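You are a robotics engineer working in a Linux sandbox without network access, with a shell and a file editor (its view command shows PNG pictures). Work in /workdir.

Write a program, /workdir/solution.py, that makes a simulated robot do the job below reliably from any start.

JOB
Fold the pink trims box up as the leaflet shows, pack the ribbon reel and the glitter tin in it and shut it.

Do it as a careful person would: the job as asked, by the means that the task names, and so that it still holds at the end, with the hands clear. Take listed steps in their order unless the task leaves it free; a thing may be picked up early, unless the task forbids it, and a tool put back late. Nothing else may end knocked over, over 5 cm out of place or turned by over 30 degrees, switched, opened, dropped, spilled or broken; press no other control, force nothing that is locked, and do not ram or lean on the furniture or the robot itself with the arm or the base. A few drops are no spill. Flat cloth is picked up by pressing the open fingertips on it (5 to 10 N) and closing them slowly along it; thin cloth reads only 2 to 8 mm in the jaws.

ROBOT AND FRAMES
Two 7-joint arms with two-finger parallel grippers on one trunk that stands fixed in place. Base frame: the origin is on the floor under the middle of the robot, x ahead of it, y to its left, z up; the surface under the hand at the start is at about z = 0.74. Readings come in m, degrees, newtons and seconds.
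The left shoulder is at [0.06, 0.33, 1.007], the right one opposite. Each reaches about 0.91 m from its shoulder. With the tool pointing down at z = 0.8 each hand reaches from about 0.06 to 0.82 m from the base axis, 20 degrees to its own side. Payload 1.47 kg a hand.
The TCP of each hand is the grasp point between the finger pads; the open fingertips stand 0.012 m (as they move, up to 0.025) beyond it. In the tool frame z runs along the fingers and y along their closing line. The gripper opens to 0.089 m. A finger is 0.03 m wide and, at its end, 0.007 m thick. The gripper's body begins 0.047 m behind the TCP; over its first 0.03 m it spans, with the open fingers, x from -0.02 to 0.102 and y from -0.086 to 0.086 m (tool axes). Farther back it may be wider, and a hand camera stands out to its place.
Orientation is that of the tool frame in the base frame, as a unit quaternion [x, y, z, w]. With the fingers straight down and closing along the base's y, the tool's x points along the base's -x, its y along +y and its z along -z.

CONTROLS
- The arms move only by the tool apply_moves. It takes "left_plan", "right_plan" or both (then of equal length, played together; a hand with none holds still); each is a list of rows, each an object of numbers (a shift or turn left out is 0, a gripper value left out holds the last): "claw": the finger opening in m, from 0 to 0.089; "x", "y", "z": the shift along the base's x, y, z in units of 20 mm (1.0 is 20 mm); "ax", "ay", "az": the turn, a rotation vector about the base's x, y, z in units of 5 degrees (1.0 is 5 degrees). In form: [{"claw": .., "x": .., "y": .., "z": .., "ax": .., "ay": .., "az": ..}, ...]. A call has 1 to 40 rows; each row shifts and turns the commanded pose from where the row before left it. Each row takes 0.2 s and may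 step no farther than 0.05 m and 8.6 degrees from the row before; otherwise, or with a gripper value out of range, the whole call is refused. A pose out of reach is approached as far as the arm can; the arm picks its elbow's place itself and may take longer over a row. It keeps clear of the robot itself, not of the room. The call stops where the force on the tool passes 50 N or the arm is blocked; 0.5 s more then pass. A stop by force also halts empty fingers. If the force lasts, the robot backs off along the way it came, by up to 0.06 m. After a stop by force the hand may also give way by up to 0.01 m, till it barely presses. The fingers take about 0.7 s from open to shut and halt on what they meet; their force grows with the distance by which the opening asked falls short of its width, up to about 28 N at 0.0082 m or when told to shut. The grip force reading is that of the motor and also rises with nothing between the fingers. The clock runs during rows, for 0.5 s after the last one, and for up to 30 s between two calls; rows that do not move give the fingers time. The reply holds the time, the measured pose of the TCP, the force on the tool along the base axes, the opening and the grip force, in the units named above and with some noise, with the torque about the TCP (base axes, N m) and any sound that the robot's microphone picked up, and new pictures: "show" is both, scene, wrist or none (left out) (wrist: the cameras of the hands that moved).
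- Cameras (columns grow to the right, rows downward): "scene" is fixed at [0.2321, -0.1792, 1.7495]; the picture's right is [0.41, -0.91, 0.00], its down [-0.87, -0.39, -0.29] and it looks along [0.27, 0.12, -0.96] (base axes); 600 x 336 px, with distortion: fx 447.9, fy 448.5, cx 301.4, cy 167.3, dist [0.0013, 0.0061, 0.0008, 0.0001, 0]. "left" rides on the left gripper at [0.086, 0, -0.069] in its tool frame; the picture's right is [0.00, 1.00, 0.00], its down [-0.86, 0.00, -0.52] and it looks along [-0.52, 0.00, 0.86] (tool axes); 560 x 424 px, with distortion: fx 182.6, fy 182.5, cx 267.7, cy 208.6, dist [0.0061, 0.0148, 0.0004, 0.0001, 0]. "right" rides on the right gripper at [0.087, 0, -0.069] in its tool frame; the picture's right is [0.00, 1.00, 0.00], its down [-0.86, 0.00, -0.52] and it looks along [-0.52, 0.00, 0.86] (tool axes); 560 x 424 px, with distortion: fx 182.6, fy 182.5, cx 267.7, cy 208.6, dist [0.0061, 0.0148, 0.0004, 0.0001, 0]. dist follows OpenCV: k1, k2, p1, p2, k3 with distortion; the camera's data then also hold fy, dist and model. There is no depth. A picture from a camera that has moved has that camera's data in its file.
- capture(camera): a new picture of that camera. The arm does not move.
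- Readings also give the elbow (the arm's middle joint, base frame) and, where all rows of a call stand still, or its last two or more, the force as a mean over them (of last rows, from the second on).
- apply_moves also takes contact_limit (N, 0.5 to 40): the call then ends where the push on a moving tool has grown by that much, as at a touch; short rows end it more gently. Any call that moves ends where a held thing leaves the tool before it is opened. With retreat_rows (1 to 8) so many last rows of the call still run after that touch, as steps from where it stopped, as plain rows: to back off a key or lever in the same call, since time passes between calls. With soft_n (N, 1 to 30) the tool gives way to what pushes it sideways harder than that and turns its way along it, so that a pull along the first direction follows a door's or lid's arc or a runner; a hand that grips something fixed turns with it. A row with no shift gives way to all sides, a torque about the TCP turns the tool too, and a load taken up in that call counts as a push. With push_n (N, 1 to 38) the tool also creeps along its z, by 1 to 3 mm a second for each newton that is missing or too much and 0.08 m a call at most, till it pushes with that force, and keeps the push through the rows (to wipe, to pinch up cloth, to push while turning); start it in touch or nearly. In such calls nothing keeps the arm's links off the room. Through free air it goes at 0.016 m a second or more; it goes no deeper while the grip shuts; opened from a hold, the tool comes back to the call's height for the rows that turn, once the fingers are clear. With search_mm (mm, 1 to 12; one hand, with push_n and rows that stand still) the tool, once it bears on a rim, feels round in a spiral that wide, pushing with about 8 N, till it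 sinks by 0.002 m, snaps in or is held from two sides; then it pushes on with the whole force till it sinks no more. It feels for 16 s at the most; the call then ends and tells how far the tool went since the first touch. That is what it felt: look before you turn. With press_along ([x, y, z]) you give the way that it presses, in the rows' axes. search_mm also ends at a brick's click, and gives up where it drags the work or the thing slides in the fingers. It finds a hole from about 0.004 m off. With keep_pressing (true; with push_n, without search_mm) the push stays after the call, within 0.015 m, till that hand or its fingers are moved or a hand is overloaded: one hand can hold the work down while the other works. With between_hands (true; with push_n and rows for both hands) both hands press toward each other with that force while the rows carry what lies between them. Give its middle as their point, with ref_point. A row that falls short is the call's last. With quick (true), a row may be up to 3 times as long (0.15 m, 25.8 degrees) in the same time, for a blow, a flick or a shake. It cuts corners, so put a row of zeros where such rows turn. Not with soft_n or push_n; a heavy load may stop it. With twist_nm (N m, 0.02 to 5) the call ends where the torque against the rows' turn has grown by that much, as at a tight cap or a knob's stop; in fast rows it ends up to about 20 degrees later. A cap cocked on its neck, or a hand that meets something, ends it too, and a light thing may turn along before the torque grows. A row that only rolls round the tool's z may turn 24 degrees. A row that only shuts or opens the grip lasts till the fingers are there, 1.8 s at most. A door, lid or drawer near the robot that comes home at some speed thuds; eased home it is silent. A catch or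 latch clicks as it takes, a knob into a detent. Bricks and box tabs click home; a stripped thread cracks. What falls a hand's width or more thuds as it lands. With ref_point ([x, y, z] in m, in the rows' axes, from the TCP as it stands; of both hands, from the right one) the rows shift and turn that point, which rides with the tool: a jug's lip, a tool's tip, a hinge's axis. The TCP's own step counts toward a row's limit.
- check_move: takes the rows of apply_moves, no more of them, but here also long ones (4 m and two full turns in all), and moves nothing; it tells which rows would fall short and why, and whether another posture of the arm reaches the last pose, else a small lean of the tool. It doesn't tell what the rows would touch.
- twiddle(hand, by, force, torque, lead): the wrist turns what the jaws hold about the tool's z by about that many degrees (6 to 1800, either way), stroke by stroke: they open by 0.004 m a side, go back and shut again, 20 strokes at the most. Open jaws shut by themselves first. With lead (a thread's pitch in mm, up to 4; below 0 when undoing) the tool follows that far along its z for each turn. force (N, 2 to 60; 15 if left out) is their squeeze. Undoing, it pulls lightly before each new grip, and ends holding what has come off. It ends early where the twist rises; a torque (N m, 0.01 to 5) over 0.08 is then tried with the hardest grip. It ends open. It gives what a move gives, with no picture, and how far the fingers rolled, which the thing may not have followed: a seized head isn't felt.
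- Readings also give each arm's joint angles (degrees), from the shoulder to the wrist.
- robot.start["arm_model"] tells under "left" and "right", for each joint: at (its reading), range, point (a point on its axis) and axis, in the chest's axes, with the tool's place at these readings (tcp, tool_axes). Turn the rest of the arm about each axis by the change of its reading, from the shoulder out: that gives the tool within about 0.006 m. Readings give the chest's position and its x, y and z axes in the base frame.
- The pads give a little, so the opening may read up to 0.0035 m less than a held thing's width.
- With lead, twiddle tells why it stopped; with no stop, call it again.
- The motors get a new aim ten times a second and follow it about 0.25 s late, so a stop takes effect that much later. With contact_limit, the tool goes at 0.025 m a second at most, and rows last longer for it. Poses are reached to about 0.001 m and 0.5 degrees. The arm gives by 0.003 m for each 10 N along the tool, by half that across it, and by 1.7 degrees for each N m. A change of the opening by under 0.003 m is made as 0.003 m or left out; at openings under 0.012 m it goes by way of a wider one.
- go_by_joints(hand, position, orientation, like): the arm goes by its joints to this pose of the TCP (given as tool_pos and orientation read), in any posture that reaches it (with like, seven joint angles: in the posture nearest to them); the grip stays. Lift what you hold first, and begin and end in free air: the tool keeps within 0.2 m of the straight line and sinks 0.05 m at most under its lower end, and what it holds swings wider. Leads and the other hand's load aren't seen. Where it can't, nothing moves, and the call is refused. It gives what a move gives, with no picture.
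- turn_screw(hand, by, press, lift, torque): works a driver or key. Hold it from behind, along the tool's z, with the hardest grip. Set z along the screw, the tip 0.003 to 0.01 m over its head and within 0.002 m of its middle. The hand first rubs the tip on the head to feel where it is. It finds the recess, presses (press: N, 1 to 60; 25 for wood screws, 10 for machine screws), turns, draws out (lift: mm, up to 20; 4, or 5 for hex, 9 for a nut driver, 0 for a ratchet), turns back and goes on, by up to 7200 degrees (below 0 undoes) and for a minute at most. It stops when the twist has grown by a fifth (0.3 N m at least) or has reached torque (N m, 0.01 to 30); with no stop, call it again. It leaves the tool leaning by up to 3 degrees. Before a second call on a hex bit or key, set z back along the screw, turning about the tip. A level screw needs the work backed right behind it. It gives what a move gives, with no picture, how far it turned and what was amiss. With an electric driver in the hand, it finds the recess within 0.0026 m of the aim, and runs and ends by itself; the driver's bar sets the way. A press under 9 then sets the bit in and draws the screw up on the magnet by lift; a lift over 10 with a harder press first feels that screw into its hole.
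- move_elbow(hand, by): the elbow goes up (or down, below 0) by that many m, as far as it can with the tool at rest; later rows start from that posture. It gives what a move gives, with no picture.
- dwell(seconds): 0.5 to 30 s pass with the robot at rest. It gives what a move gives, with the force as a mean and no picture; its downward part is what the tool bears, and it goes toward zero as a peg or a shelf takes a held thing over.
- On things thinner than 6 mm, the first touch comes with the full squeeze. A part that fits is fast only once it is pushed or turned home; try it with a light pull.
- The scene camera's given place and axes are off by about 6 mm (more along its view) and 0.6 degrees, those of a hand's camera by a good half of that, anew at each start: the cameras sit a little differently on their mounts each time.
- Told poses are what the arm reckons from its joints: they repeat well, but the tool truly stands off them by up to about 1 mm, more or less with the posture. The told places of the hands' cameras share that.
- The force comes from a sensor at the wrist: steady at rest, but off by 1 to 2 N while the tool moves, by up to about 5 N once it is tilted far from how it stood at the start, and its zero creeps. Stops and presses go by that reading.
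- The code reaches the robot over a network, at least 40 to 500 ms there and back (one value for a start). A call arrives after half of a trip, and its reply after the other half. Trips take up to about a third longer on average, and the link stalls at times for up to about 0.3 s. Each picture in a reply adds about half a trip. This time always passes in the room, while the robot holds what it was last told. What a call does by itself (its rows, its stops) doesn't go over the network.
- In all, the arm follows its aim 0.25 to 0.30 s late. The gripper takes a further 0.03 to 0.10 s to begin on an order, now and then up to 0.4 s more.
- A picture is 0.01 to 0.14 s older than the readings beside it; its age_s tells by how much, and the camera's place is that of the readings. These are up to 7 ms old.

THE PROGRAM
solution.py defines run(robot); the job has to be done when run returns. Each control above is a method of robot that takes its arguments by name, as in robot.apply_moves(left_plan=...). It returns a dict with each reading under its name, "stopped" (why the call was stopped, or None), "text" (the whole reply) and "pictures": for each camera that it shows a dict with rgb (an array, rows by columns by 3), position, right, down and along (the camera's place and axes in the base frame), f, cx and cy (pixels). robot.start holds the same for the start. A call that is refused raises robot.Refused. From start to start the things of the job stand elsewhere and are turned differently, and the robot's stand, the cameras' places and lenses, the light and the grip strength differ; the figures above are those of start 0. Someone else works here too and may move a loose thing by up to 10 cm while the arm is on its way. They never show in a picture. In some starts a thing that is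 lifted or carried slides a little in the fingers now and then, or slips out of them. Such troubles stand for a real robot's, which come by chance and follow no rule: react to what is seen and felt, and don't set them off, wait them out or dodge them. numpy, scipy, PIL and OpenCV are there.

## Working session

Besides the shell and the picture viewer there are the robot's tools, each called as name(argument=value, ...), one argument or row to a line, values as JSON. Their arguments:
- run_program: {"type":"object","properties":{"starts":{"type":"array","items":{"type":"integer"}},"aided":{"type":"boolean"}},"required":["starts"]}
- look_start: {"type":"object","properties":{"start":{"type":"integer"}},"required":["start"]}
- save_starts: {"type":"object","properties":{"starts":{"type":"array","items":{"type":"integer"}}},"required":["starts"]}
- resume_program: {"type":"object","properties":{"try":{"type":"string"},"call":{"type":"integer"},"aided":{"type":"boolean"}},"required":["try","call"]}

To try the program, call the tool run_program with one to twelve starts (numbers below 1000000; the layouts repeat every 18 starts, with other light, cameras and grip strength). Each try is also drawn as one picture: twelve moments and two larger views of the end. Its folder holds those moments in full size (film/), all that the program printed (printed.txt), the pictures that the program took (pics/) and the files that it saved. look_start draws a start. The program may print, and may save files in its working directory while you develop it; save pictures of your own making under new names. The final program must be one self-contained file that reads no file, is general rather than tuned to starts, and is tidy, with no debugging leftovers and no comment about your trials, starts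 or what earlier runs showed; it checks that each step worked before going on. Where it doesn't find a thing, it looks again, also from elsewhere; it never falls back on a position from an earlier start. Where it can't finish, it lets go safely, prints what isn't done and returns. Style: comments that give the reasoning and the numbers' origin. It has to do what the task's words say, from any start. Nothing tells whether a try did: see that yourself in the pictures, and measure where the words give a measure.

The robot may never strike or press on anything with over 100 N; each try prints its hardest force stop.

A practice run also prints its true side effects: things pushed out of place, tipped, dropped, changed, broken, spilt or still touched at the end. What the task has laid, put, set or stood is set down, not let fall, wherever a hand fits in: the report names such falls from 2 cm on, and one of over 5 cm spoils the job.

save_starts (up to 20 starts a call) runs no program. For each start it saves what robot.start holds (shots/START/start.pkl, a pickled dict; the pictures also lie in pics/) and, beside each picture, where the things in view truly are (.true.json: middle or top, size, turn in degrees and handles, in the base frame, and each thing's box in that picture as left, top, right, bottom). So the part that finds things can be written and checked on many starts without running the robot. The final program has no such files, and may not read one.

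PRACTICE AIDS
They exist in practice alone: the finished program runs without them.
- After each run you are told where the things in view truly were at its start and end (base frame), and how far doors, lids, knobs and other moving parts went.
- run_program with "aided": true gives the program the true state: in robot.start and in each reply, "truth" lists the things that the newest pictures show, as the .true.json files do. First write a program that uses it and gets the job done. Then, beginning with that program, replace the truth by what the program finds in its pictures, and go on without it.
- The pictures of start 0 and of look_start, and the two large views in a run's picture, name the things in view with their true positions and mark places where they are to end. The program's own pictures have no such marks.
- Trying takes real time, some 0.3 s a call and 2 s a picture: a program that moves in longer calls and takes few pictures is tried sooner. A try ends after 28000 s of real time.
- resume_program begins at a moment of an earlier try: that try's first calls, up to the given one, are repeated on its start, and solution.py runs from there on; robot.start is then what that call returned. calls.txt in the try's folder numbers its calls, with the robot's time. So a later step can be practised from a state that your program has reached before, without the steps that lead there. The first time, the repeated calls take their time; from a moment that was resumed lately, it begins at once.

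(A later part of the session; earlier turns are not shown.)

```bash
cd /workdir; ls; wc -l src/*; cat solution.py; cat src/a_geom.py
```

```text
__pycache__
mont.py
ops.py
pics
runs
shots
solution.py
src
start0
tmp
vis.py
xl.py
  178 src/a_geom.py
  101 src/b_arm.py
  106 src/c_rig.py
  135 src/d_plan.py
  152 src/e_ops.py
  672 total
import sys,os; sys.path.insert(0,'/workdir/src')
from e_ops import *
def run(robot):
    j=Job(robot)
    if not j.side(1,step=True): return
    j.drag(1,Place(450,-200,180))
    if not j.side(-1,step=True): return
from collections import namedtuple
from itertools import product

import cv2
import numpy as np
from scipy.spatial.transform import Rotation

# Lengths are in mm and angles in degrees; metres appear only where the robot is addressed.
# Two frames are used, both with z = 0 on the table: the room (the robot's base axes) and
# the box (origin in the middle of its base, U along the front wall, V toward the lid).
U, V, Z = np.eye(3)
TABLE = 740.0
HANDS = ("left", "right")
OPEN = 89.0


class GiveUp(Exception):
    """A step that cannot be completed; the text says which."""


def other(hand):
    return HANDS[hand == "left"]


def unit(vector):
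    return np.asarray(vector, float) / np.linalg.norm(vector)


def sin(degrees):
    return np.sin(np.radians(degrees))


def cos(degrees):
    return np.cos(np.radians(degrees))


def wrap(degrees):
    return (degrees + 180) % 360 - 180


def heading(degrees):
    return np.array([cos(degrees), sin(degrees), 0.0])


def turn(axis, degrees):
    return Rotation.from_rotvec(unit(axis) * degrees, degrees=True).as_matrix()


def lean(toward, degrees):
    """The rotation that tips an upright hand's wrist toward a level direction."""
    return turn(np.cross(Z, toward), degrees)


def upright(camera):
    """Tool axes with the fingers straight down and the camera on the given side."""
    return np.column_stack([camera, np.cross(-Z, camera), -Z])


def tip_reach(width):
    """How far the fingertips stand beyond the TCP: they swing on a 55 mm crank."""
    return -29.9 + 55 * np.sqrt(1 - ((width - 18) / 110) ** 2)


# A pose of a hand: TCP, tool axes, opening, and the least number of rows to take to it.
Way = namedtuple("Way", "p R width rows", defaults=[1])


def tips_at(point, R, width, rows=1, offset=(0, 0)):
    """The pose that puts the middle between the fingertips (plus a tool x, y offset) at a point."""
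    return Way(np.asarray(point, float) - R @ [*offset, tip_reach(width)], R, width, rows)


def pad_at(point, R, width, side, rows=1, corner=np.zeros(3)):
    """The pose that puts the end of the pad of the finger on `side` at a point: the middle
    of that 30 mm edge, or its corner in the direction `corner`."""
    offset = 15 * np.sign(R[:, 0] @ corner), width / 2 * np.sign(R[:, 1] @ side)
    return tips_at(point, R, width, rows, offset)


def raised(way, by):
    return way._replace(p=way.p + by * Z, rows=1)


class Place(namedtuple("Place", "x y yaw")):
    """Where a thing lies on the table."""

    @property
    def R(self):
        c, s = cos(self.yaw), sin(self.yaw)
        return np.array([[c, -s, 0], [s, c, 0], [0, 0, 1]])

    def to_room(self, points):
        return np.asarray(points, float) @ self.R.T + [self.x, self.y, 0]

    def from_room(self, points):
        return (np.asarray(points, float) - [self.x, self.y, 0]) @ self.R

    def carry(self, way):
        return way._replace(p=self.to_room(way.p), R=self.R @ way.R)


# ---------------------------------------------------------------------------------------
# The blank, as measured on its pictures. The card is 3 mm thick and folds about its middle.

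CARD = 3.0
SIDE_HINGE, SIDE_EDGE = 91.5, 145.0
EAR_HINGE = 68.0
WALL_HINGE, WALL_HEIGHT = 71.5, 53.0
FRONT_EDGE = 183.0
WING_HINGE, WING_EDGE = 87.0, 132.0
FLAP_HINGE, FLAP_EDGE = 257.8, 302.0

# A panel hangs on its parent by a crease through `hinge`; `out` points away from the crease.
Panel = namedtuple("Panel", "parent hinge out outline")


def mirrored(half):
    return half + [(-u, v) for u, v in half[::-1]]


def make_panels():
    panels = {
        "base": Panel(None, (0, 0), V, mirrored([(91.5, -71.5), (91.5, 71.5)])),
        "front wall": Panel("base", (0, -71.5), -V, mirrored([(93, -124.3), (93, -71.5)])),
        "wall top": Panel("front wall", (0, -124.3), -V, mirrored([(93, -131.5), (93, -124.3)])),
        "inner wall": Panel("wall top", (0, -131.5), -V, mirrored(
            [(35, -183), (35, -186), (66, -186), (66, -183), (88, -183), (88, -131.5)])),
        "back wall": Panel("base", (0, 71.5), V, mirrored([(92, 71.5), (92, 124.8)])),
        "lid": Panel("back wall", (0, 124.8), V, mirrored([(87, 124.8), (87, 257.8)])),
        "lid flap": Panel("lid", (0, 257.8), V, mirrored([(81, 257.8), (71, 302)])),
    }
    ear = [(94.5, 68), (144, 68), (144, 110), (135, 129), (94.5, 129)]
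    wing = [(87, 130), (110, 142), (125, 160), (132, 180), (132, 235), (87, 252)]
    for s, name in ((1, "right"), (-1, "left")):
        panels[name + " side"] = Panel("base", (s * 91.5, 0), s * U, [
            (s * 91.5, -68), (s * 145, -68), (s * 145, 68), (s * 91.5, 68)])
        panels[name + " lid wing"] = Panel("lid", (s * 87, 0), s * U, [(s * u, v) for u, v in wing])
        for e, end in ((1, "back"), (-1, "front")):
            panels[f"{name} {end} ear"] = Panel(
                name + " side", (0, e * 68), e * V, [(s * u, e * v) for u, v in ear])
    return panels


PANELS = make_panels()


def named(sign):
    return "right" if sign > 0 else "left"


def fold(angles):
    """For each panel, the rotation and shift that take it from the flat blank to its place."""
    frames = {}
    for name, panel in PANELS.items():
        R, shift = frames.get(panel.parent, (np.eye(3), np.zeros(3)))
        angle = angles.get(name, 0)
        if angle:
            hinge = np.array([*panel.hinge, CARD / 2])
            bend = turn(np.cross(panel.out, Z), angle)
            R, shift = R @ bend, R @ (hinge - bend @ hinge) + shift
        frames[name] = R, shift
    return frames


def along_outline(outline, spacing):
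    """Points at most `spacing` apart round a closed outline."""
    corners = np.array(outline, float)
    return np.vstack([np.linspace(a, b, int(np.linalg.norm(b - a) / spacing) + 1, endpoint=False)
                      for a, b in zip(corners, np.roll(corners, -1, 0))])


def card_points(angles, spacing=15):
    """Points on the rims of all panels, in the box frame."""
    points = []
    for name, (R, shift) in fold(angles).items():
        rim = along_outline(PANELS[name].outline, spacing)
        points.append(np.column_stack([rim, np.full(len(rim), CARD / 2)]) @ R.T + shift)
    return np.vstack(points)
```

```bash
cd /workdir; cat src/b_arm.py src/c_rig.py
```

```text
from a_geom import *

# ---------------------------------------------------------------------------------------
# The arms. The robot keeps clear of itself only by stopping short, and not of the room at
# all, so postures are chosen beforehand on a model made of balls.

HAND_RADII = np.array([14, 14, 20, 20, 22, 16, 38, 42, 42, 45, 48])
ARM_RADII = np.concatenate([HAND_RADII, [55, 45, 42, 42, 50, 70, 60]])


def hand_balls(p, R, width):
    """Centres of the balls that cover a hand (fingers, knuckles, camera, bracket, body and
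    wrist) for any number of poses."""
    p, R, width = np.reshape(p, (-1, 3)), np.reshape(R, (-1, 3, 3)), np.ravel(width)
    local = np.zeros((len(p), len(HAND_RADII), 3))
    local[:, :2, 1] = np.outer(width / 2 + 6, [1, -1])
    local[:, :2, 2] = tip_reach(width)[:, None] - 28
    local[:, 2:4, 1] = np.outer(25 + 0.46 * width, [1, -1])
    local[:, 2:4, 2] = -58
    local[:, 4:] = [(86, 0, -69), (55, 0, -100), (0, 0, -80), (0, 0, -115), (0, 0, -155),
                    (0, 0, -200), (0, 0, -247)]
    return p[:, None] + local @ R.transpose(0, 2, 1)


def stack(ways):
    return tuple(np.array([way[i] for way in ways], float) for i in range(3))


class Arm:
    def __init__(self, start, hand):
        model = start["arm_model"][hand]
        axes = np.array(start["chest axes"])
        origin = np.array(start["chest position"]) * 1000 - TABLE * Z
        self.zero = np.array(model["at"], float)
        self.limits = np.array(model["range"], float)
        self.points = np.array(model["point"]) * 1000 @ axes + origin
        self.axes = np.array([unit(axis) for axis in model["axis"]]) @ axes
        self.tcp = np.array(model["tcp"]) * 1000 @ axes + origin
        self.tool = Rotation.from_matrix((np.array(model["tool_axes"]) @ axes).T).as_matrix()
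        self.skew = np.array([np.cross(np.eye(3), axis) for axis in self.axes])
        # The two arms are alike but count their odd joints in opposite senses.
        self.sense = np.sign(self.axes[0, 2])

    def forward(self, joints):
        """TCP, tool axes, joint points and joint axes for rows of joint angles."""
        change = np.reshape(joints, (-1, 7)) - self.zero
        R, shift = np.tile(np.eye(3), (len(change), 1, 1)), np.zeros((len(change), 3))
        points, axes = np.zeros((2, len(change), 7, 3))
        for i, skew in enumerate(self.skew):
            points[:, i], axes[:, i] = R @ self.points[i] + shift, R @ self.axes[i]
            angle = change[:, i, None, None]
            R = R @ (np.eye(3) + sin(angle) * skew + (1 - cos(angle)) * (skew @ skew))
            shift = points[:, i] - R @ self.points[i]
        return R @ self.tcp + shift, R @ self.tool, points, axes

    def solve(self, p, R, swivel):
        """Joint angles for poses, with the elbow swung `swivel` degrees out of the upright
        plane, and the ease of each posture: the degrees it has to spare (below 0: not reached)."""
        p, R = np.reshape(p, (-1, 3)), np.reshape(R, (-1, 3, 3))
        out = p - 200 * R[:, :, 2] - self.points[0]
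        joints = np.tile([0.0, 20, 0, 100, 0, 60, 0], (len(p), 1))
        joints[:, 2] = swivel
        joints[:, 0] = self.sense * np.degrees(np.arctan2(out[:, 1], out[:, 0])) - joints[:, 2]
        free = [0, 1, 3, 4, 5]
        for _ in range(22):
            tcp, tool, points, axes = self.forward(joints)
            miss = np.hstack([p - tcp, 300 * (R[:, :, 2] - tool[:, :, 2])])
            slope = np.concatenate([np.cross(axes, tcp[:, None] - points),
                                    300 * np.cross(axes, tool[:, None, :, 2])], 2)[:, free]
            step = np.linalg.solve(slope @ slope.transpose(0, 2, 1) + 100 * np.eye(5),
                                   slope @ miss[..., None])[..., 0]
            joints[:, free] += np.degrees(step / np.maximum(1, np.abs(step).max(1) / 0.4)[:, None])
        # The last joint only rolls the tool, so it follows from the rest.
        _, tool, _, axes = self.forward(joints)
        have, want = tool[:, :, 0], R[:, :, 0]
        joints[:, 6] += np.degrees(np.arctan2((np.cross(have, want) * axes[:, 6]).sum(1),
                                              (have * want).sum(1)))
        joints = wrap(joints)
        spare = np.minimum(joints - self.limits[:, 0], self.limits[:, 1] - joints).min(1)
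        # The elbow is straight at 23 degrees. The wrist is straight at 0, where the arm's own
        # solver swings it about unforeseeably.
        ease = np.minimum.reduce([spare + 10, joints[:, 3] - 25, 1.5 * (joints[:, 5] - 5)])
        return joints, np.where((np.abs(miss).max(1) < 1.5) & (spare > 0), ease, -100.0)

    def balls(self, joints, width):
        tcp, tool, points, axes = self.forward(joints)
        wrist, elbow = points[:, 5], points[:, 3]
        side, back = -self.sense * axes[:, 5], -self.sense * axes[:, 4]
        links = [wrist, wrist + 70 * side, wrist + 75 * side + 80 * back,
                 wrist + 40 * side + 160 * back, wrist + 240 * back, elbow, (elbow + points[:, 1]) / 2]
        return np.concatenate([hand_balls(tcp, tool, np.broadcast_to(width, len(tcp))),
                               np.stack(links, 1)], 1)


def gaps(balls, radii, points, sizes=0):
    """For each set of balls, the least gap to any of the given points (or balls of `sizes`)."""
    points = np.reshape(points, (-1, 3))
    flat = balls.reshape(-1, 3)
    squares = (flat ** 2).sum(1)[:, None] + (points ** 2).sum(1) - 2 * flat @ points.T
    nearest = (np.sqrt(np.maximum(squares, 0)) - sizes).min(1)
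    return (nearest.reshape(balls.shape[:2]) - radii).min(1)
from b_arm import *

# ---------------------------------------------------------------------------------------
# Moving the hands.

ROW_KEYS = ("x", "y", "z", "ax", "ay", "az")
SHIFT_UNIT, TURN_UNIT = 20.0, 5.0
DOWN = [0.0, 0.0, -1.0]


class Rig:
    """The robot in room coordinates, with a record of the poses last asked of it."""

    def __init__(self, robot):
        self.robot = robot
        self.reading = robot.start
        self.arms = {hand: Arm(START(robot), hand) for hand in HANDS}
        self.aim = {hand: self.pose(hand) for hand in HANDS}

    def pose(self, hand):
        p = np.array(self.reading[hand + "_tool_pos"]) * 1000 - TABLE * Z
        R = Rotation.from_quat(self.reading[hand + "_orientation"]).as_matrix()
        return Way(p, R, float(np.clip(self.reading[hand + "_width"] * 1000, 0, OPEN)))

    def force(self, hand):
        return np.array(self.reading[hand + "_wrist_force"])

    def joints(self, hand):
        return np.array(self.reading[hand + "_joint angles"])

    def balls(self, hand):
        return self.arms[hand].balls(self.joints(hand), self.pose(hand).width)[0]

    def rows(self, hand, ways, step, swing):
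        """Rows through the poses. The robot keeps two decimals of each number, so the rows
        are rounded here and what is lost is carried on to the next one."""
        p, R, width = self.aim[hand][:3]
        rows = []
        for way in ways:
            p0, R0 = p, R
            spin = Rotation.from_matrix(way.R @ R0.T).as_rotvec(degrees=True)
            count = int(max(way.rows, np.ceil(np.linalg.norm(way.p - p0) / step),
                            np.ceil(np.linalg.norm(spin) / swing)))
            for part in np.arange(1, count + 1) / count:
                goal = Rotation.from_rotvec(spin * part, degrees=True) * Rotation.from_matrix(R0 @ R.T)
                shift = np.round((p0 + (way.p - p0) * part - p) / SHIFT_UNIT, 2)
                twist = np.round(goal.as_rotvec(degrees=True) / TURN_UNIT, 2)
                p = p + shift * SHIFT_UNIT
                R = Rotation.from_rotvec(twist * TURN_UNIT, degrees=True).as_matrix() @ R
                rows.append(dict(zip(ROW_KEYS, map(float, [*shift, *twist]))))
                if abs(way.width - width) > 0.6:
                    rows[-1]["claw"] = round(float(np.clip(way.width, 0, OPEN)) / 1000, 4)
            width = way.width
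        return rows, Way(p, R, width)

    def move(self, hand, ways, step=35, swing=8, **options):
        """Take a hand through poses; tells whether it got to the last without being stopped."""
        rows, end = self.rows(hand, ways, step, swing)
        for first in range(0, len(rows), 40):
            self.reading = self.robot.apply_moves(**{hand + "_plan": rows[first:first + 40]}, **options)
            LOG(self, hand, end, options)
            if self.reading["stopped"]:
                self.aim[hand] = self.pose(hand)
                return False
        # A hand that presses finds its own depth.
        self.aim[hand] = self.pose(hand)._replace(width=end.width) if "push_n" in options else end
        return True

    def jump(self, hand, way, joints):
        """Go to a pose by the joints, in the given posture."""
        self.reading = self.robot.go_by_joints(
            hand=hand, position=[float(v) for v in (way.p + TABLE * Z) / 1000],
            orientation=[float(v) for v in Rotation.from_matrix(way.R).as_quat()],
            like=[float(v) for v in joints])
        self.aim[hand] = way._replace(width=self.aim[hand].width)
        LOG(self, hand, way, {'like': joints})

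    def shift(self, hand, by, width=None, rows=1, **options):
        aim = self.aim[hand]
        return self.move(hand, [Way(aim.p + by, aim.R, aim.width if width is None else width, rows)], **options)

#DEV
import pickle
def START(robot):
    return robot.start if 'arm_model' in robot.start else pickle.load(open('/workdir/shots/0/start.pkl','rb'))
class Dev:
    n=0; box=Place(0,0,0); loud=False; truth={}; new={}; tag=''
np.set_printoptions(precision=1,suppress=True,linewidth=200)
def NOTE(r):
    Dev.new={q['name'].replace('pink trims box','').strip():q for q in (r.get('truth') or [])}
    Dev.truth.update(Dev.new)
def ANGLES():
    ab=lambda n:''.join(w[0] for w in n.split()).upper() if ' ' in n else n
    b=Dev.new.get('')
    return ' '.join('%s=%.0f'%(ab(n),q['now']) for n,q in sorted(Dev.new.items()) if abs(q.get('now',0))>0.9)+(' tilt%d'%b['tilt'] if b and b['tilt'] else '')
def LOG(rig,hand,end,options):
    Dev.n+=1; r=rig.reading
    ex=[l for l in r['text'].split('\n') if not l.startswith(('time','left_','right_','chest','left joints allow','right joints allow'))]
    if 'show' in options: NOTE(r)
    if not(ex or Dev.loud or 'show' in options or Dev.tag): return
    w=rig.pose(hand); B=Dev.box
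    o='#%d %s %s tip%s e%s F%s w%.0f'%(Dev.n,Dev.tag,hand[0],B.from_room(w.p+w.R[:,2]*tip_reach(w.width)),(w.p-end.p)@B.R,rig.force(hand)@B.R,w.width)
    if 'like' in options: o+=' like %s got %s'%(np.round(options['like']),rig.joints(hand).round())
    if 'show' in options: o+=' '+ANGLES()
    if ex: o+=' :: '+' '.join(ex).replace('the force on the tool changed by as much as was asked; the commanded pose now lies on the row\'s line, as far along as the tool got','TOUCH')[:200]
    print(o); Dev.tag=''
```

```bash
cd /workdir; cat src/d_plan.py src/e_ops.py
```

```text
from c_rig import *

# ---------------------------------------------------------------------------------------
# Choosing hands and postures, and getting there.

SWIVELS = (0, -35, 35, -65, 65)
# Where each hand waits: on its own side, above everything but the leaflet.
PARKS = {"left": (330, 290, 230), "right": (330, -400, 230)}
GOOD = 35.0  # so many degrees or mm to spare are as good as any more

Plan = namedtuple("Plan", "worker variant swivel stand stand_swivel score")


def holding_poses(points, leans=(0, 20, 32, 44)):
    """Poses of a shut hand whose fingertips rest on the given points, leaning every way."""
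    poses = []
    for point, tilt, camera in product(points, leans, range(0, 360, 30)):
        for toward in range(0, 360, 30) if tilt else [0]:
            R = lean(heading(toward), tilt) @ upright(heading(camera))
            # The two shut fingertips make a face of 30 by 10 mm, which touches with its lowest corner.
            low = R @ [-15 * np.sign(R[2, 0].round(3)), -5 * np.sign(R[2, 1].round(3)), 0]
            poses.append(tips_at(np.array(point) - low, R, 0))
    return poses


class Planner:
    def __init__(self, rig, room):
        self.rig, self.room = rig, room

    def clearance(self, balls, card=None):
        """For each set of balls, the room that it leaves to the leaflet, the table and the card.
        The fingers are meant to touch the last two and are left out there."""
        radii = ARM_RADII[:balls.shape[1]]
        room = np.minimum(self.room.leaflet_gaps(balls, radii), (balls[:, 2:, 2] - radii[2:]).min(1))
        return room if card is None or not len(card) else np.minimum(room, gaps(balls, radii, card))

    def postures(self, hand, ways):
        """For each elbow swivel: the worst ease along the poses, and the balls of the arm."""
        arm, (p, R, width) = self.rig.arms[hand], stack(ways)
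        for swivel in SWIVELS:
            joints, ease = arm.solve(p, R, swivel)
            # Neighbouring poses must not lie on the two sides of a joint's dead zone.
            if np.abs(np.diff(joints, axis=0)).max(initial=0) < 120:
                yield swivel, ease.min(), arm.balls(joints, width)

    def choose(self, box, variants, stands=None, card=None, costs=None, hands=HANDS):
        """Pick the working hand and one of the variants (lists of poses in the box frame), and
        for the other hand one of the holding poses, so that both have the most to spare.
        `card` holds points of raised panels for the holding hand to avoid; `costs(variant)`
        gives a handicap for each holding pose."""
        best = Plan(None, None, 0, None, 0, -np.inf)
        for worker in hands:
            options = []
            for index, ways in enumerate(variants):
                for swivel, ease, balls in self.postures(worker, [box.carry(way) for way in ways]):
                    spare = min(GOOD, ease, 2 * self.clearance(balls).min() + 15)
                    options.append((spare - 0.08 * abs(swivel), spare, index, swivel, balls))
            options.sort(key=lambda option: -option[0])
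            if stands is None:
                for score, _, index, swivel, _ in options[:1]:
                    if score > best.score:
                        best = Plan(worker, index, swivel, None, 0, score)
                continue
            holds = None
            for score, spare, index, swivel, balls in options[:8]:
                if score <= max(best.score, -20):
                    break
                holds = holds or self.holds(other(worker), box, stands, card)
                which, swivels, hold_spare, hold_balls, handicap = holds
                if not len(which):
                    break
                apart = gaps(hold_balls, ARM_RADII, balls, np.tile(ARM_RADII, len(balls)))
                scores = (np.minimum(np.minimum(hold_spare, spare), 1.5 * apart) - 0.08 * abs(swivel)
                          - handicap - (costs(index)[which] if costs else 0))
                top = scores.argmax()
                if scores[top] > best.score:
                    best = Plan(worker, index, swivel, stands[which[top]], swivels[top], scores[top])
        return best

    def holds(self, hand, box, stands, card):
        """The holding poses that a hand can take, with their postures."""
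        p, R, width = stack(stands)
        p, R = box.to_room(p), box.R @ R
        room = 2 * self.clearance(hand_balls(p, R, width), None if card is None else box.to_room(card)) + 15
        free = np.flatnonzero(room > 15)
        which, swivels = np.tile(free, 3), np.repeat(SWIVELS[:3], len(free))
        joints, ease = self.rig.arms[hand].solve(p[which], R[which], swivels)
        fit = ease > 5
        which, swivels = which[fit], swivels[fit]
        balls = self.rig.arms[hand].balls(joints[fit], width[which])
        spare = np.minimum.reduce([ease[fit], room[which], 2 * self.clearance(balls) + 15])
        tilt = np.degrees(np.arccos(np.clip(-R[which, 2, 2], -1, 1)))
        return which, swivels, spare, balls, 0.08 * np.abs(swivels) + 0.12 * tilt

    # -- travelling

    def path_room(self, hand, start, end, width, card, others=True):
        """The least room along the straight line in joint angles between two postures."""
        balls = self.rig.arms[hand].balls(np.linspace(start, end, 25), width)
        room = self.clearance(balls, card).min()
        if others:
            room = min(room, gaps(balls, ARM_RADII, self.rig.balls(other(hand)), ARM_RADII).min())
        return room

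    def park_pose(self, hand):
        way = tips_at(PARKS[hand], upright(U), self.rig.aim[hand].width)
        return way, self.rig.arms[hand].solve(way.p, way.R, 0)[0][0]

    def rise(self, hand, height):
        """Lift a hand straight up until its fingertips are at least so high."""
        pose = self.rig.pose(hand)
        lowest = (hand_balls(*pose[:3])[0, :, 2] - HAND_RADII).min() - 14
        if lowest < height - 10:
            self.rig.shift(hand, (height - lowest) * Z)

    def park(self, hand, card):
        self.rise(hand, card[:, 2].max() + 45)
        self.rig.jump(hand, *self.park_pose(hand))

    def travel(self, hand, way, swivel, card, may_evict=True):
        """Bring a hand through free air to a pose high above the card (points in the room)."""
        rig = self.rig
        self.rise(hand, card[:, 2].max() + 45)
        if abs(way.width - rig.aim[hand].width) > 0.6:
            rig.shift(hand, 0, way.width)
        goal = rig.arms[hand].solve(way.p, way.R, swivel)[0][0]
        here = rig.joints(hand)
        if self.path_room(hand, here, goal, way.width, card) < 12:
            _, parked = self.park_pose(hand)
            if may_evict and min(self.path_room(hand, a, b, way.width, card)
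                                 for a, b in ((here, parked), (parked, goal))) < 12:
                self.park(other(hand), card)
            if self.path_room(hand, here, goal, way.width, card) < 12:
                self.park(hand, card)
        rig.jump(hand, way, goal)
from d_plan import *

class Room:
    """truth stand-in"""
    def __init__(s,q):
        s.leaf=Place(q['centre'][0]*1000,q['centre'][1]*1000,q['yaw']+90)
    def leaflet_gaps(s,balls,radii):
        p=s.leaf.from_room(balls)+[96,0,0]
        up=unit([193,0,265]); t=np.clip(p@up,0,328); y=np.clip(p[...,1],-210,210)
        return (np.linalg.norm(p-t[...,None]*up-y[...,None]*V,axis=-1)-radii).min(1)

PIV={'':(0,0),'left side':(-91.5,0),'right side':(91.5,0),'back wall':(0,71.5),'front wall':(0,-71.5),'inside':(0,2),'lid':(0,124.8),'lid flap':(0,257.8),'wall top':(0,-124.3),'inner wall':(0,-131.5)}
def truth_place():
    A=[];B=[]
    for n,p in PIV.items():
        if n in Dev.new:
            q=Dev.new[n]; c=q.get('pivot') or q.get('centre') or q.get('top')
            if abs(p[1])>100 and c[2]>0.743: continue
            A.append(p); B.append(np.array(c[:2])*1000)
    if len(A)<3: return None
    A=np.array(A)@[1,1j]; B=np.array(B)@[1,1j]
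    th=np.angle(((B-B.mean())*(A-A.mean()).conj()).sum()); o=B.mean()-np.exp(1j*th)*A.mean()
    return Place(o.real,o.imag,np.degrees(th))

def scoop_ways(edge,out,along,camera,over,P={}):
    """edge: point of the edge on the table"""
    g=dict(a0=10,a1=22,roll=14,yaw=5,z=0.2); g.update(P)
    sense=np.cross(out,along)@Z
    def at(depth,z,tilt,roll,yaw,corner,rows):
        R=turn(Z,yaw*sense)@lean(out,tilt)@lean(along,roll)@upright(camera)
        return pad_at(edge-depth*out+15*corner*along+z*Z,R,OPEN,out,rows,corner*along)
    a0,a1,r,y,z=g['a0'],g['a1'],g['roll'],g['yaw'],g['z']
    near=[at(-8,10,a0,-3,-y,-1,1),at(-5,z,a0,-3,-y,-1,3)]
    load=at(over,z,a0,-3,-y,-1,3)
    under=[at(over,z+30*sin(r),a0+3,r,-y,-1,3),at(over+1,z+1.3,a1,r,3,1,2),at(over+2.5,z+4,a1+3,r/2,2,1,2)]
    return near,load,under

def arc_ways(hinge,out,camera,length,angles,tilt=25,give=3,inset=9):
    ways=[]
    for a in angles:
        slope=max(a,90-tilt); s=min(inset,3+a*inset/45)
        p=hinge+out*(length*cos(a)+1.5*sin(a)-s*cos(slope)-give)+Z*(1.5+length*sin(a)-1.5*cos(a)-s*sin(slope))
        ways.append(pad_at(p,lean(out,tilt)@upright(camera),OPEN,out))
    return ways

class Job:
    def __init__(s,robot):
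        s.robot=robot; s.rig=Rig(robot); NOTE(robot.start)
        if 'trims box leaflet' not in Dev.truth or not truth_place(): s.cap('scene')
        s.room=Room(Dev.truth['trims box leaflet']); s.plan=Planner(s.rig,s.room)
        s.box=Dev.box=truth_place(); s.angles={}; s.note_angles()
    def cap(s,c):
        r=s.robot.capture(camera=c); Dev.n+=1; NOTE(r)
    def note_angles(s):
        s.angles.update({n:q['now'] for n,q in Dev.new.items() if 'now' in q})
    def look(s,cams=('scene',)):
        for c in cams+('left','right'):
            s.cap(c); s.note_angles(); b=truth_place()
            if b: break
        print('#%d look %.1f %.1f %.1f d%s %.1f'%(Dev.n,*b,s.box.from_room([b.x,b.y,0])[:2],wrap(b.yaw-s.box.yaw)),ANGLES())
        s.box=Dev.box=b
    def card(s): return s.box.to_room(card_points(s.angles))
    def go(s,hand,ways,tag='',**k):
        Dev.tag=tag
        return s.rig.move(hand,[s.box.carry(w) for w in ways],**k)
    def hover(s,way):
        top=card_points(s.angles)[:,2].max()
        low=(hand_balls(*way[:3])[0,:,2]-HAND_RADII).min()-14
        return raised(way,max(top+45,70)-low)
    def setup(s,variants,points=None,sweeps=(),push=None,hands=HANDS,press=22):
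        """push: (variant->point, direction)"""
        variants=[[s.hover(v[0])]+v for v in variants]
        if points is None:
            p=s.plan.choose(s.box,variants,hands=hands)
        else:
            stands=holding_poses(points)
            card=np.vstack([card_points({**s.angles,**a}) for a in ({},*sweeps)]); card=card[card[:,2]>12]
            tips=np.array([w.p+w.R[:,2]*tip_reach(0) for w in stands])
            costs=None
            if push: costs=lambda i:0.1*np.abs(np.cross(tips-push[0][i],push[1])[:,2])
            p=s.plan.choose(s.box,variants,stands,card,costs,hands)
        print('plan',p.worker,'var',p.variant,'sw',p.swivel,p.stand_swivel,'score %.0f'%p.score,'' if p.stand is None else 'stand %s z%s x%s'%(p.stand.p+p.stand.R[:,2]*25,(p.stand.R[:,2]*100).round(),(p.stand.R[:,0]*100).round()))
        if p.worker is None: raise GiveUp('no plan')
        w,h=p.worker,other(p.worker)
        for hand in HANDS: s.plan.rise(hand,card_points(s.angles)[:,2].max()+45)
        if p.stand is not None:
            s.plan.travel(h,s.box.carry(s.hover(p.stand)),p.stand_swivel,s.card())
            if gaps(s.rig.arms[h].balls(s.rig.arms[h].solve(*s.box.carry(p.stand)[:2],p.stand_swivel)[0],0),ARM_RADII,s.rig.balls(w),ARM_RADII)[0]<10: s.plan.park(w,s.card())
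            s.hold(h,p.stand,press,None if not push else push[1])
        s.plan.travel(w,s.box.carry(variants[p.variant][0]),p.swivel,s.card(),p.stand is None)
        s.look()
        return w,p.variant
    def hold(s,h,stand,press,push=None):
        s.go(h,[raised(stand,12),raised(stand,2.5)._replace(rows=2)])
        f0=s.rig.force(h); k=dict(push_n=press,keep_pressing=True,press_along=DOWN)
        s.rig.shift(h,0,rows=4,**k)
        d=(s.rig.force(h)-f0)*[1,1,0]
        if push is not None: d=d-2*s.box.R@push
        Dev.tag='hold'; s.rig.shift(h,d/2,rows=3,**k)
    def scoop(s,h,edge,out,along,camera,after,load=5.5,P={},step=False):
        near,_,_=scoop_ways(edge,out,along,camera,0,P)
        s.go(h,near); f0=s.rig.force(h); over=1.5+load/1.6
        for i in range(3):
            _,ld,under=scoop_ways(edge,out,along,camera,over,P)
            s.go(h,[ld],'load'); f=(s.rig.force(h)-f0)@s.box.R@out
            if f>load-1.2: break
            over+=(load-f)/1.6
        if step:
            for w in under+after: s.go(h,[w],show='wrist')
        else: s.go(h,under+after,'scoop',show='wrist')
    def side(s,sg,hands=HANDS,step=False):
        out=sg*U; name=named(sg)+' side'; V_=[]; D=[]
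        for t,c in product((V,-V),(V,-V)):
            hinge=SIDE_HINGE*out+25*t; edge=SIDE_EDGE*out+25*t
            near,ld,under=scoop_ways(edge,out,t,c,5)
            V_.append(near[1:]+under[:2]+arc_ways(hinge,out,c,53.5,[50,90,130])); D.append((hinge,edge,t,c))
        h,i=s.setup(V_,[(u*sg,v,3) for u in (-30,0) for v in (-45,-20,20,45)],[{name:a} for a in (90,130)],([d[1] for d in D],-out),hands)
        hinge,edge,t,c=D[i]
        s.scoop(h,edge,out,t,c,arc_ways(hinge,out,c,53.5,[16,24,32,40,50]),step=step)
        s.note_angles()
        s.go(h,arc_ways(hinge,out,c,53.5,np.linspace(60,130,7)),'fold',show='wrist')
        back=arc_ways(hinge,out,c,53.5,[110,90,70,50])
        s.go(h,back+[raised(back[-1],60)]); s.look()
        return s.angles.get(name,0)>50
    def drag(s,sg,goal):
        out=sg*U; a=s.angles[named(sg)+' side']; V_=[]
        for c in (V,-V):
            R=lean(out,12)@upright(c)
            V_.append([tips_at([(SIDE_HINGE+8)*sg,0,24],R,45),tips_at([(SIDE_HINGE+4)*sg,0,20],R,0,4)])
        ends=[[Way(s.box.from_room(goal.to_room(w.p)),s.box.R.T@goal.R@w.R,w.width) for w in v] for v in V_]
        for hand in HANDS: s.plan.rise(hand,110)
        p=s.plan.choose(s.box,[[s.hover(v[0])]+v+e for v,e in zip(V_,ends)])
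        h=p.worker; v=V_[p.variant]; print('drag',h,p.score)
        s.plan.park(other(h),s.card())
        s.plan.travel(h,s.box.carry(s.hover(v[0])),p.swivel,s.card()); s.look()
        s.go(h,[v[0],v[1]],'pinch'); s.box=Dev.box=goal
        s.go(h,[raised(v[1],0.5)],'drag',step=15,swing=2)
        s.go(h,[v[0]._replace(rows=3),s.hover(v[0])]); s.look()
    def ear(s,sg,e,peakw=24,hands=HANDS,step=False):
        out=sg*U; name='%s %s ear'%(named(sg),'back' if e>0 else 'front'); V_=[]
        for c in (V,-V):
            R=upright(c)
            at=lambda u,v,w,rows=1:pad_at([u*sg,v*e,22],R,w,-out,rows)
            V_.append([at(142,106,20),at(105,106,20,3),at(85,104,60,3),at(68,96,60,2),at(57,78,60,2),at(54,55,60,2),at(58,30,60,2),at(97-peakw,28,peakw,4),at(97-peakw,28,peakw,2),at(56,35,60,3),at(54,65,60,2)])
        sw=[{named(sg)+' side':a,name:b} for a in (68,95) for b in (0,45,90,130,165)]
        h,i=s.setup(V_,[(u*sg,v*e,3) for u in (-45,-15) for v in (-40,-10,20)],sw,([np.array([0,100*e,0])]*2,-out*0.5),hands,press=15)
        v=V_[i]
        if step:
            for w in v: s.go(h,[w],show='wrist')
        else:
            s.go(h,v[:9],'ear',show='wrist'); s.go(h,v[9:])
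        s.go(h,[raised(v[-1],80)]); s.look()
```

run_program(
  starts=[0],
  aided=true,
)

```text
start 0: the program ran to its end; ended at 89 s after 51 calls; force stops 0; side effects: trims box is still touched; picture: runs/032_start0/film.png
truly, at the start (base frame, m): pink trims box middle [0.537, -0.191, 0.741], turned 168.0 degrees; ribbon reel middle [0.443, 0.145, 0.755], turned -130.0 degrees; pink trims box inside top [0.536, -0.193, 0.743], turned 168.0 degrees; glitter tin middle [0.512, 0.087, 0.754], turned -130.0 degrees; pink trims box left lid wing middle [0.6, -0.404, 0.741], turned to 0.0 degrees (shut 90.0, open 0.0); pink trims box lid middle [0.496, -0.378, 0.741], turned to 0.0 degrees (shut 90.0, open 0.0); pink trims box back wall middle [0.516, -0.287, 0.741], turned to -0.0 degrees (shut 90.0, open 0.0); pink trims box left back ear middle [0.631, -0.312, 0.741], turned to 0.0 degrees (shut 90.0, open 0.0); pink trims box lid flap middle [0.477, -0.465, 0.741], turned to 0.0 degrees (shut 90.0, open 0.0); pink trims box right lid wing middle [0.391, -0.359, 0.741], turned to 0.0 degrees (shut 90.0, open 0.0); pink trims box left side middle [0.652, -0.217, 0.741], turned to -0.0 degrees (shut 90.0, open 0.0); ribbon board middle [0.477, 0.116, 0.743], turned -130.0 degrees; pink trims box right back ear middle [0.4, -0.262, 0.741], turned to 0.0 degrees (shut 90.0, open 0.0); pink trims box right side middle [0.421, -0.166, 0.741], turned to -0.0 degrees (shut 90.0, open 0.0); trims box leaflet middle [0.807, -0.179, 0.873], turned -92.0 degrees; pink trims box right front ear middle [0.442, -0.071, 0.741], turned to -0.0 degrees (shut 90.0, open 0.0)
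truly, at the end (base frame, m): pink trims box middle [0.452, -0.204, 0.741], turned -179.0 degrees; ribbon reel middle [0.443, 0.145, 0.755], turned -130.0 degrees; pink trims box inside top [0.452, -0.205, 0.743], turned -179.0 degrees; glitter tin middle [0.512, 0.087, 0.754], turned -130.0 degrees; pink trims box right side middle [0.348, -0.205, 0.765], turned to 64.0 degrees (shut 90.0, open 0.0); pink trims box back wall middle [0.453, -0.302, 0.741], turned to 0.1 degrees (shut 90.0, open 0.0); pink trims box left side middle [0.554, -0.202, 0.766], turned to 65.3 degrees (shut 90.0, open 0.0); pink trims box right back ear middle [0.35, -0.302, 0.765], turned to 0.1 degrees (shut 90.0, open 0.0); pink trims box front wall middle [0.45, -0.105, 0.742], turned to 0.0 degrees (shut 90.0, open 0.0); pink trims box left front ear middle [0.553, -0.105, 0.766], turned to 0.1 degrees (shut 90.0, open 0.0); pink trims box right front ear middle [0.347, -0.107, 0.765], turned to -0.0 degrees (shut 90.0, open 0.0); pink trims box wall top middle [0.45, -0.075, 0.742], turned to -0.0 degrees (shut 90.0, open 0.0); pink trims box left back ear middle [0.555, -0.3, 0.766], turned to 0.1 degrees (shut 90.0, open 0.0); pink trims box inner wall middle [0.45, -0.046, 0.742], turned to -0.0 degrees (shut 90.0, open 0.0); pink trims box lid middle [0.454, -0.395, 0.742], turned to -0.1 degrees (shut 90.0, open 0.0); pink trims box right lid wing middle [0.347, -0.399, 0.742], turned to 0.0 degrees (shut 90.0, open 0.0)
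truly, parts that move: pink trims box left lid wing turns from 90 (shut) to 0 (open) degrees: 0 at the start, 0 to 0 on the way, -0 at the end; pink trims box lid turns from 90 (shut) to 0 (open) degrees: 0 at the start, -0.1 to 0 on the way, -0.1 at the end; pink trims box back wall turns from 90 (shut) to 0 (open) degrees: -0 at the start, -0 to 0.1 on the way, 0.1 at the end; pink trims box left back ear turns from 90 (shut) to 0 (open) degrees: 0 at the start, 0 to 0.1 on the way, 0.1 at the end; pink trims box lid flap turns from 90 (shut) to 0 (open) degrees: 0 at the start, 0 to 0 on the way, 0 at the end; pink trims box right lid wing turns from 90 (shut) to 0 (open) degrees: 0 at the start, 0 to 0 on the way, 0 at the end; pink trims box left side turns from 90 (shut) to 0 (open) degrees: -0 at the start, -0 to 128.3 on the way, 65.3 at the end; pink trims box right back ear turns from 90 (shut) to 0 (open) degrees: 0 at the start, 0 to 0.1 on the way, 0.1 at the end
plan left var 0 sw 0 0 score 29 stand [-27.5  31.4  10.8] z[ 60. -35. -72.] x[ 12.  93. -35.]
#5 hold r tip[-27.7  31.7   9.1] e[-4.  -1.6  0.3] F[-1.6 -0.8 20.2] w0
#7 look 536.6 -191.2 167.7 d[-0.  0.] -0.1 
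#9 load l tip[100.4  29.1   8.6] e[2.6 0.4 0.1] F[ 3.8 -1.   2.2] w89
#10  l tip[99.6 29.2 14.1] e[2.3 0.9 0.3] F[ 2.7 -0.5  0.3] w89 RS=2
#11  l tip[103.2  23.6  21.5] e[3.2 0.1 0.1] F[ 5.8 -2.   1.4] w89 RS=2
#12  l tip[103.   24.5  22.4] e[ 4.4  0.7 -2.2] F[ 7.1 -0.7 -0.8] w89 RS=3
#13  l tip[101.6  26.1  26.5] e[ 4.2  1.1 -1.4] F[ 4.6  1.1 -1.5] w89 RS=8
#14  l tip[100.2  26.1  30.9] e[ 5.8  1.1 -2.6] F[ 7.2  0.2 -1.6] w89 RS=13
#15  l tip[98.1 26.2 35.7] e[ 7.3  1.2 -3.4] F[10.  -1.2 -0.7] w89 RS=18
#16  l tip[93.9 26.3 44.2] e[ 7.4  1.3 -1. ] F[11.5 -1.5  2. ] w89 RS=29
#17  l tip[86.8 27.2 53. ] e[6.6 2.1 1. ] F[11.1 -1.9  4.7] w89 RS=40
#18 fold l tip[21.4 25.6 56.6] e[0.6 0.5 1.3] F[2.2 1.  1.8] w89 RS=127
#20 look 538.2 -192.2 167.8 d[-1.8  0.7] 0.2 RS=64
drag left 35.0
#26 look 537.2 -192.7 167.9 d[0.9 0.6] 0.1 RS=64
#27 pinch l tip[94.6  1.6 24.7] e[-0.7  1.6  4.8] F[ 1.9 -0.3  7.2] w3
#28 drag l tip[93.9  1.5 24.6] e[-1.4  1.4  4.3] F[-0.6 -0.2  5.4] w3
#30 look 451.9 -201.0 180.0 d[-1.9  1. ] -0.0 RS=64
plan right var 2 sw 0 0 score 28 stand [26.3  5.7  8.7] z[-46. -26. -85.] x[ -7.  96. -26.]
#35 hold l tip[24.8  9.   6.2] e[-1.6  3.4 -0.1] F[ 0.7  0.1 19.5] w0
#38 look 453.9 -203.6 180.0 d[-2.   2.6] -0.0 RS=64
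#40 load r tip[-101.5  -28.7   10.7] e[-3.6 -0.   2. ] F[-7.4 -0.9 -0.2] w89
#41  r tip[-100.1  -27.8   14.8] e[-2.7  0.6  0.9] F[-6.1 -0.2 -0.5] w89 LS=2 RS=64
#42  r tip[-103.2  -22.8   23.4] e[-3.1  0.6  1.9] F[-8.4 -0.2 -0.8] w89 LS=4 RS=64
#43  r tip[-101.9  -23.9   26. ] e[-3.2 -0.1  1.4] F[-7.8 -0.6 -1.5] w89 LS=7 RS=64
#44  r tip[-100.4  -25.2   28.8] e[-3.  -0.1  0.9] F[-7.  -0.4 -1.6] w89 LS=10 RS=64
#45  r tip[-98.4 -25.1  34.8] e[-3.9 -0.   1.3] F[-9.1 -1.  -0.5] w89 LS=18 RS=64
#46  r tip[-95.5 -25.2  41.5] e[-4.8 -0.1  2.4] F[-9.4 -1.1  0.2] w89 LS=25 RS=64
#47  r tip[-91.6 -25.   48.5] e[-5.1 -0.   3.2] F[-9.2 -0.5  2.1] w89 LS=34 RS=64
#48  r tip[-85.7 -25.2  56.1] e[-5.5 -0.1  4. ] F[-8.9 -0.9  3.3] w89 LS=45 RS=64
#49 fold r tip[-21.5 -25.   56.2] e[-0.7 -0.   0.9] F[-2.9  0.2  0.9] w89 LS=128 RS=64
#51 look 451.6 -203.4 -179.3 d[ 2.3 -0.1] 0.7 LS=65 RS=64
```

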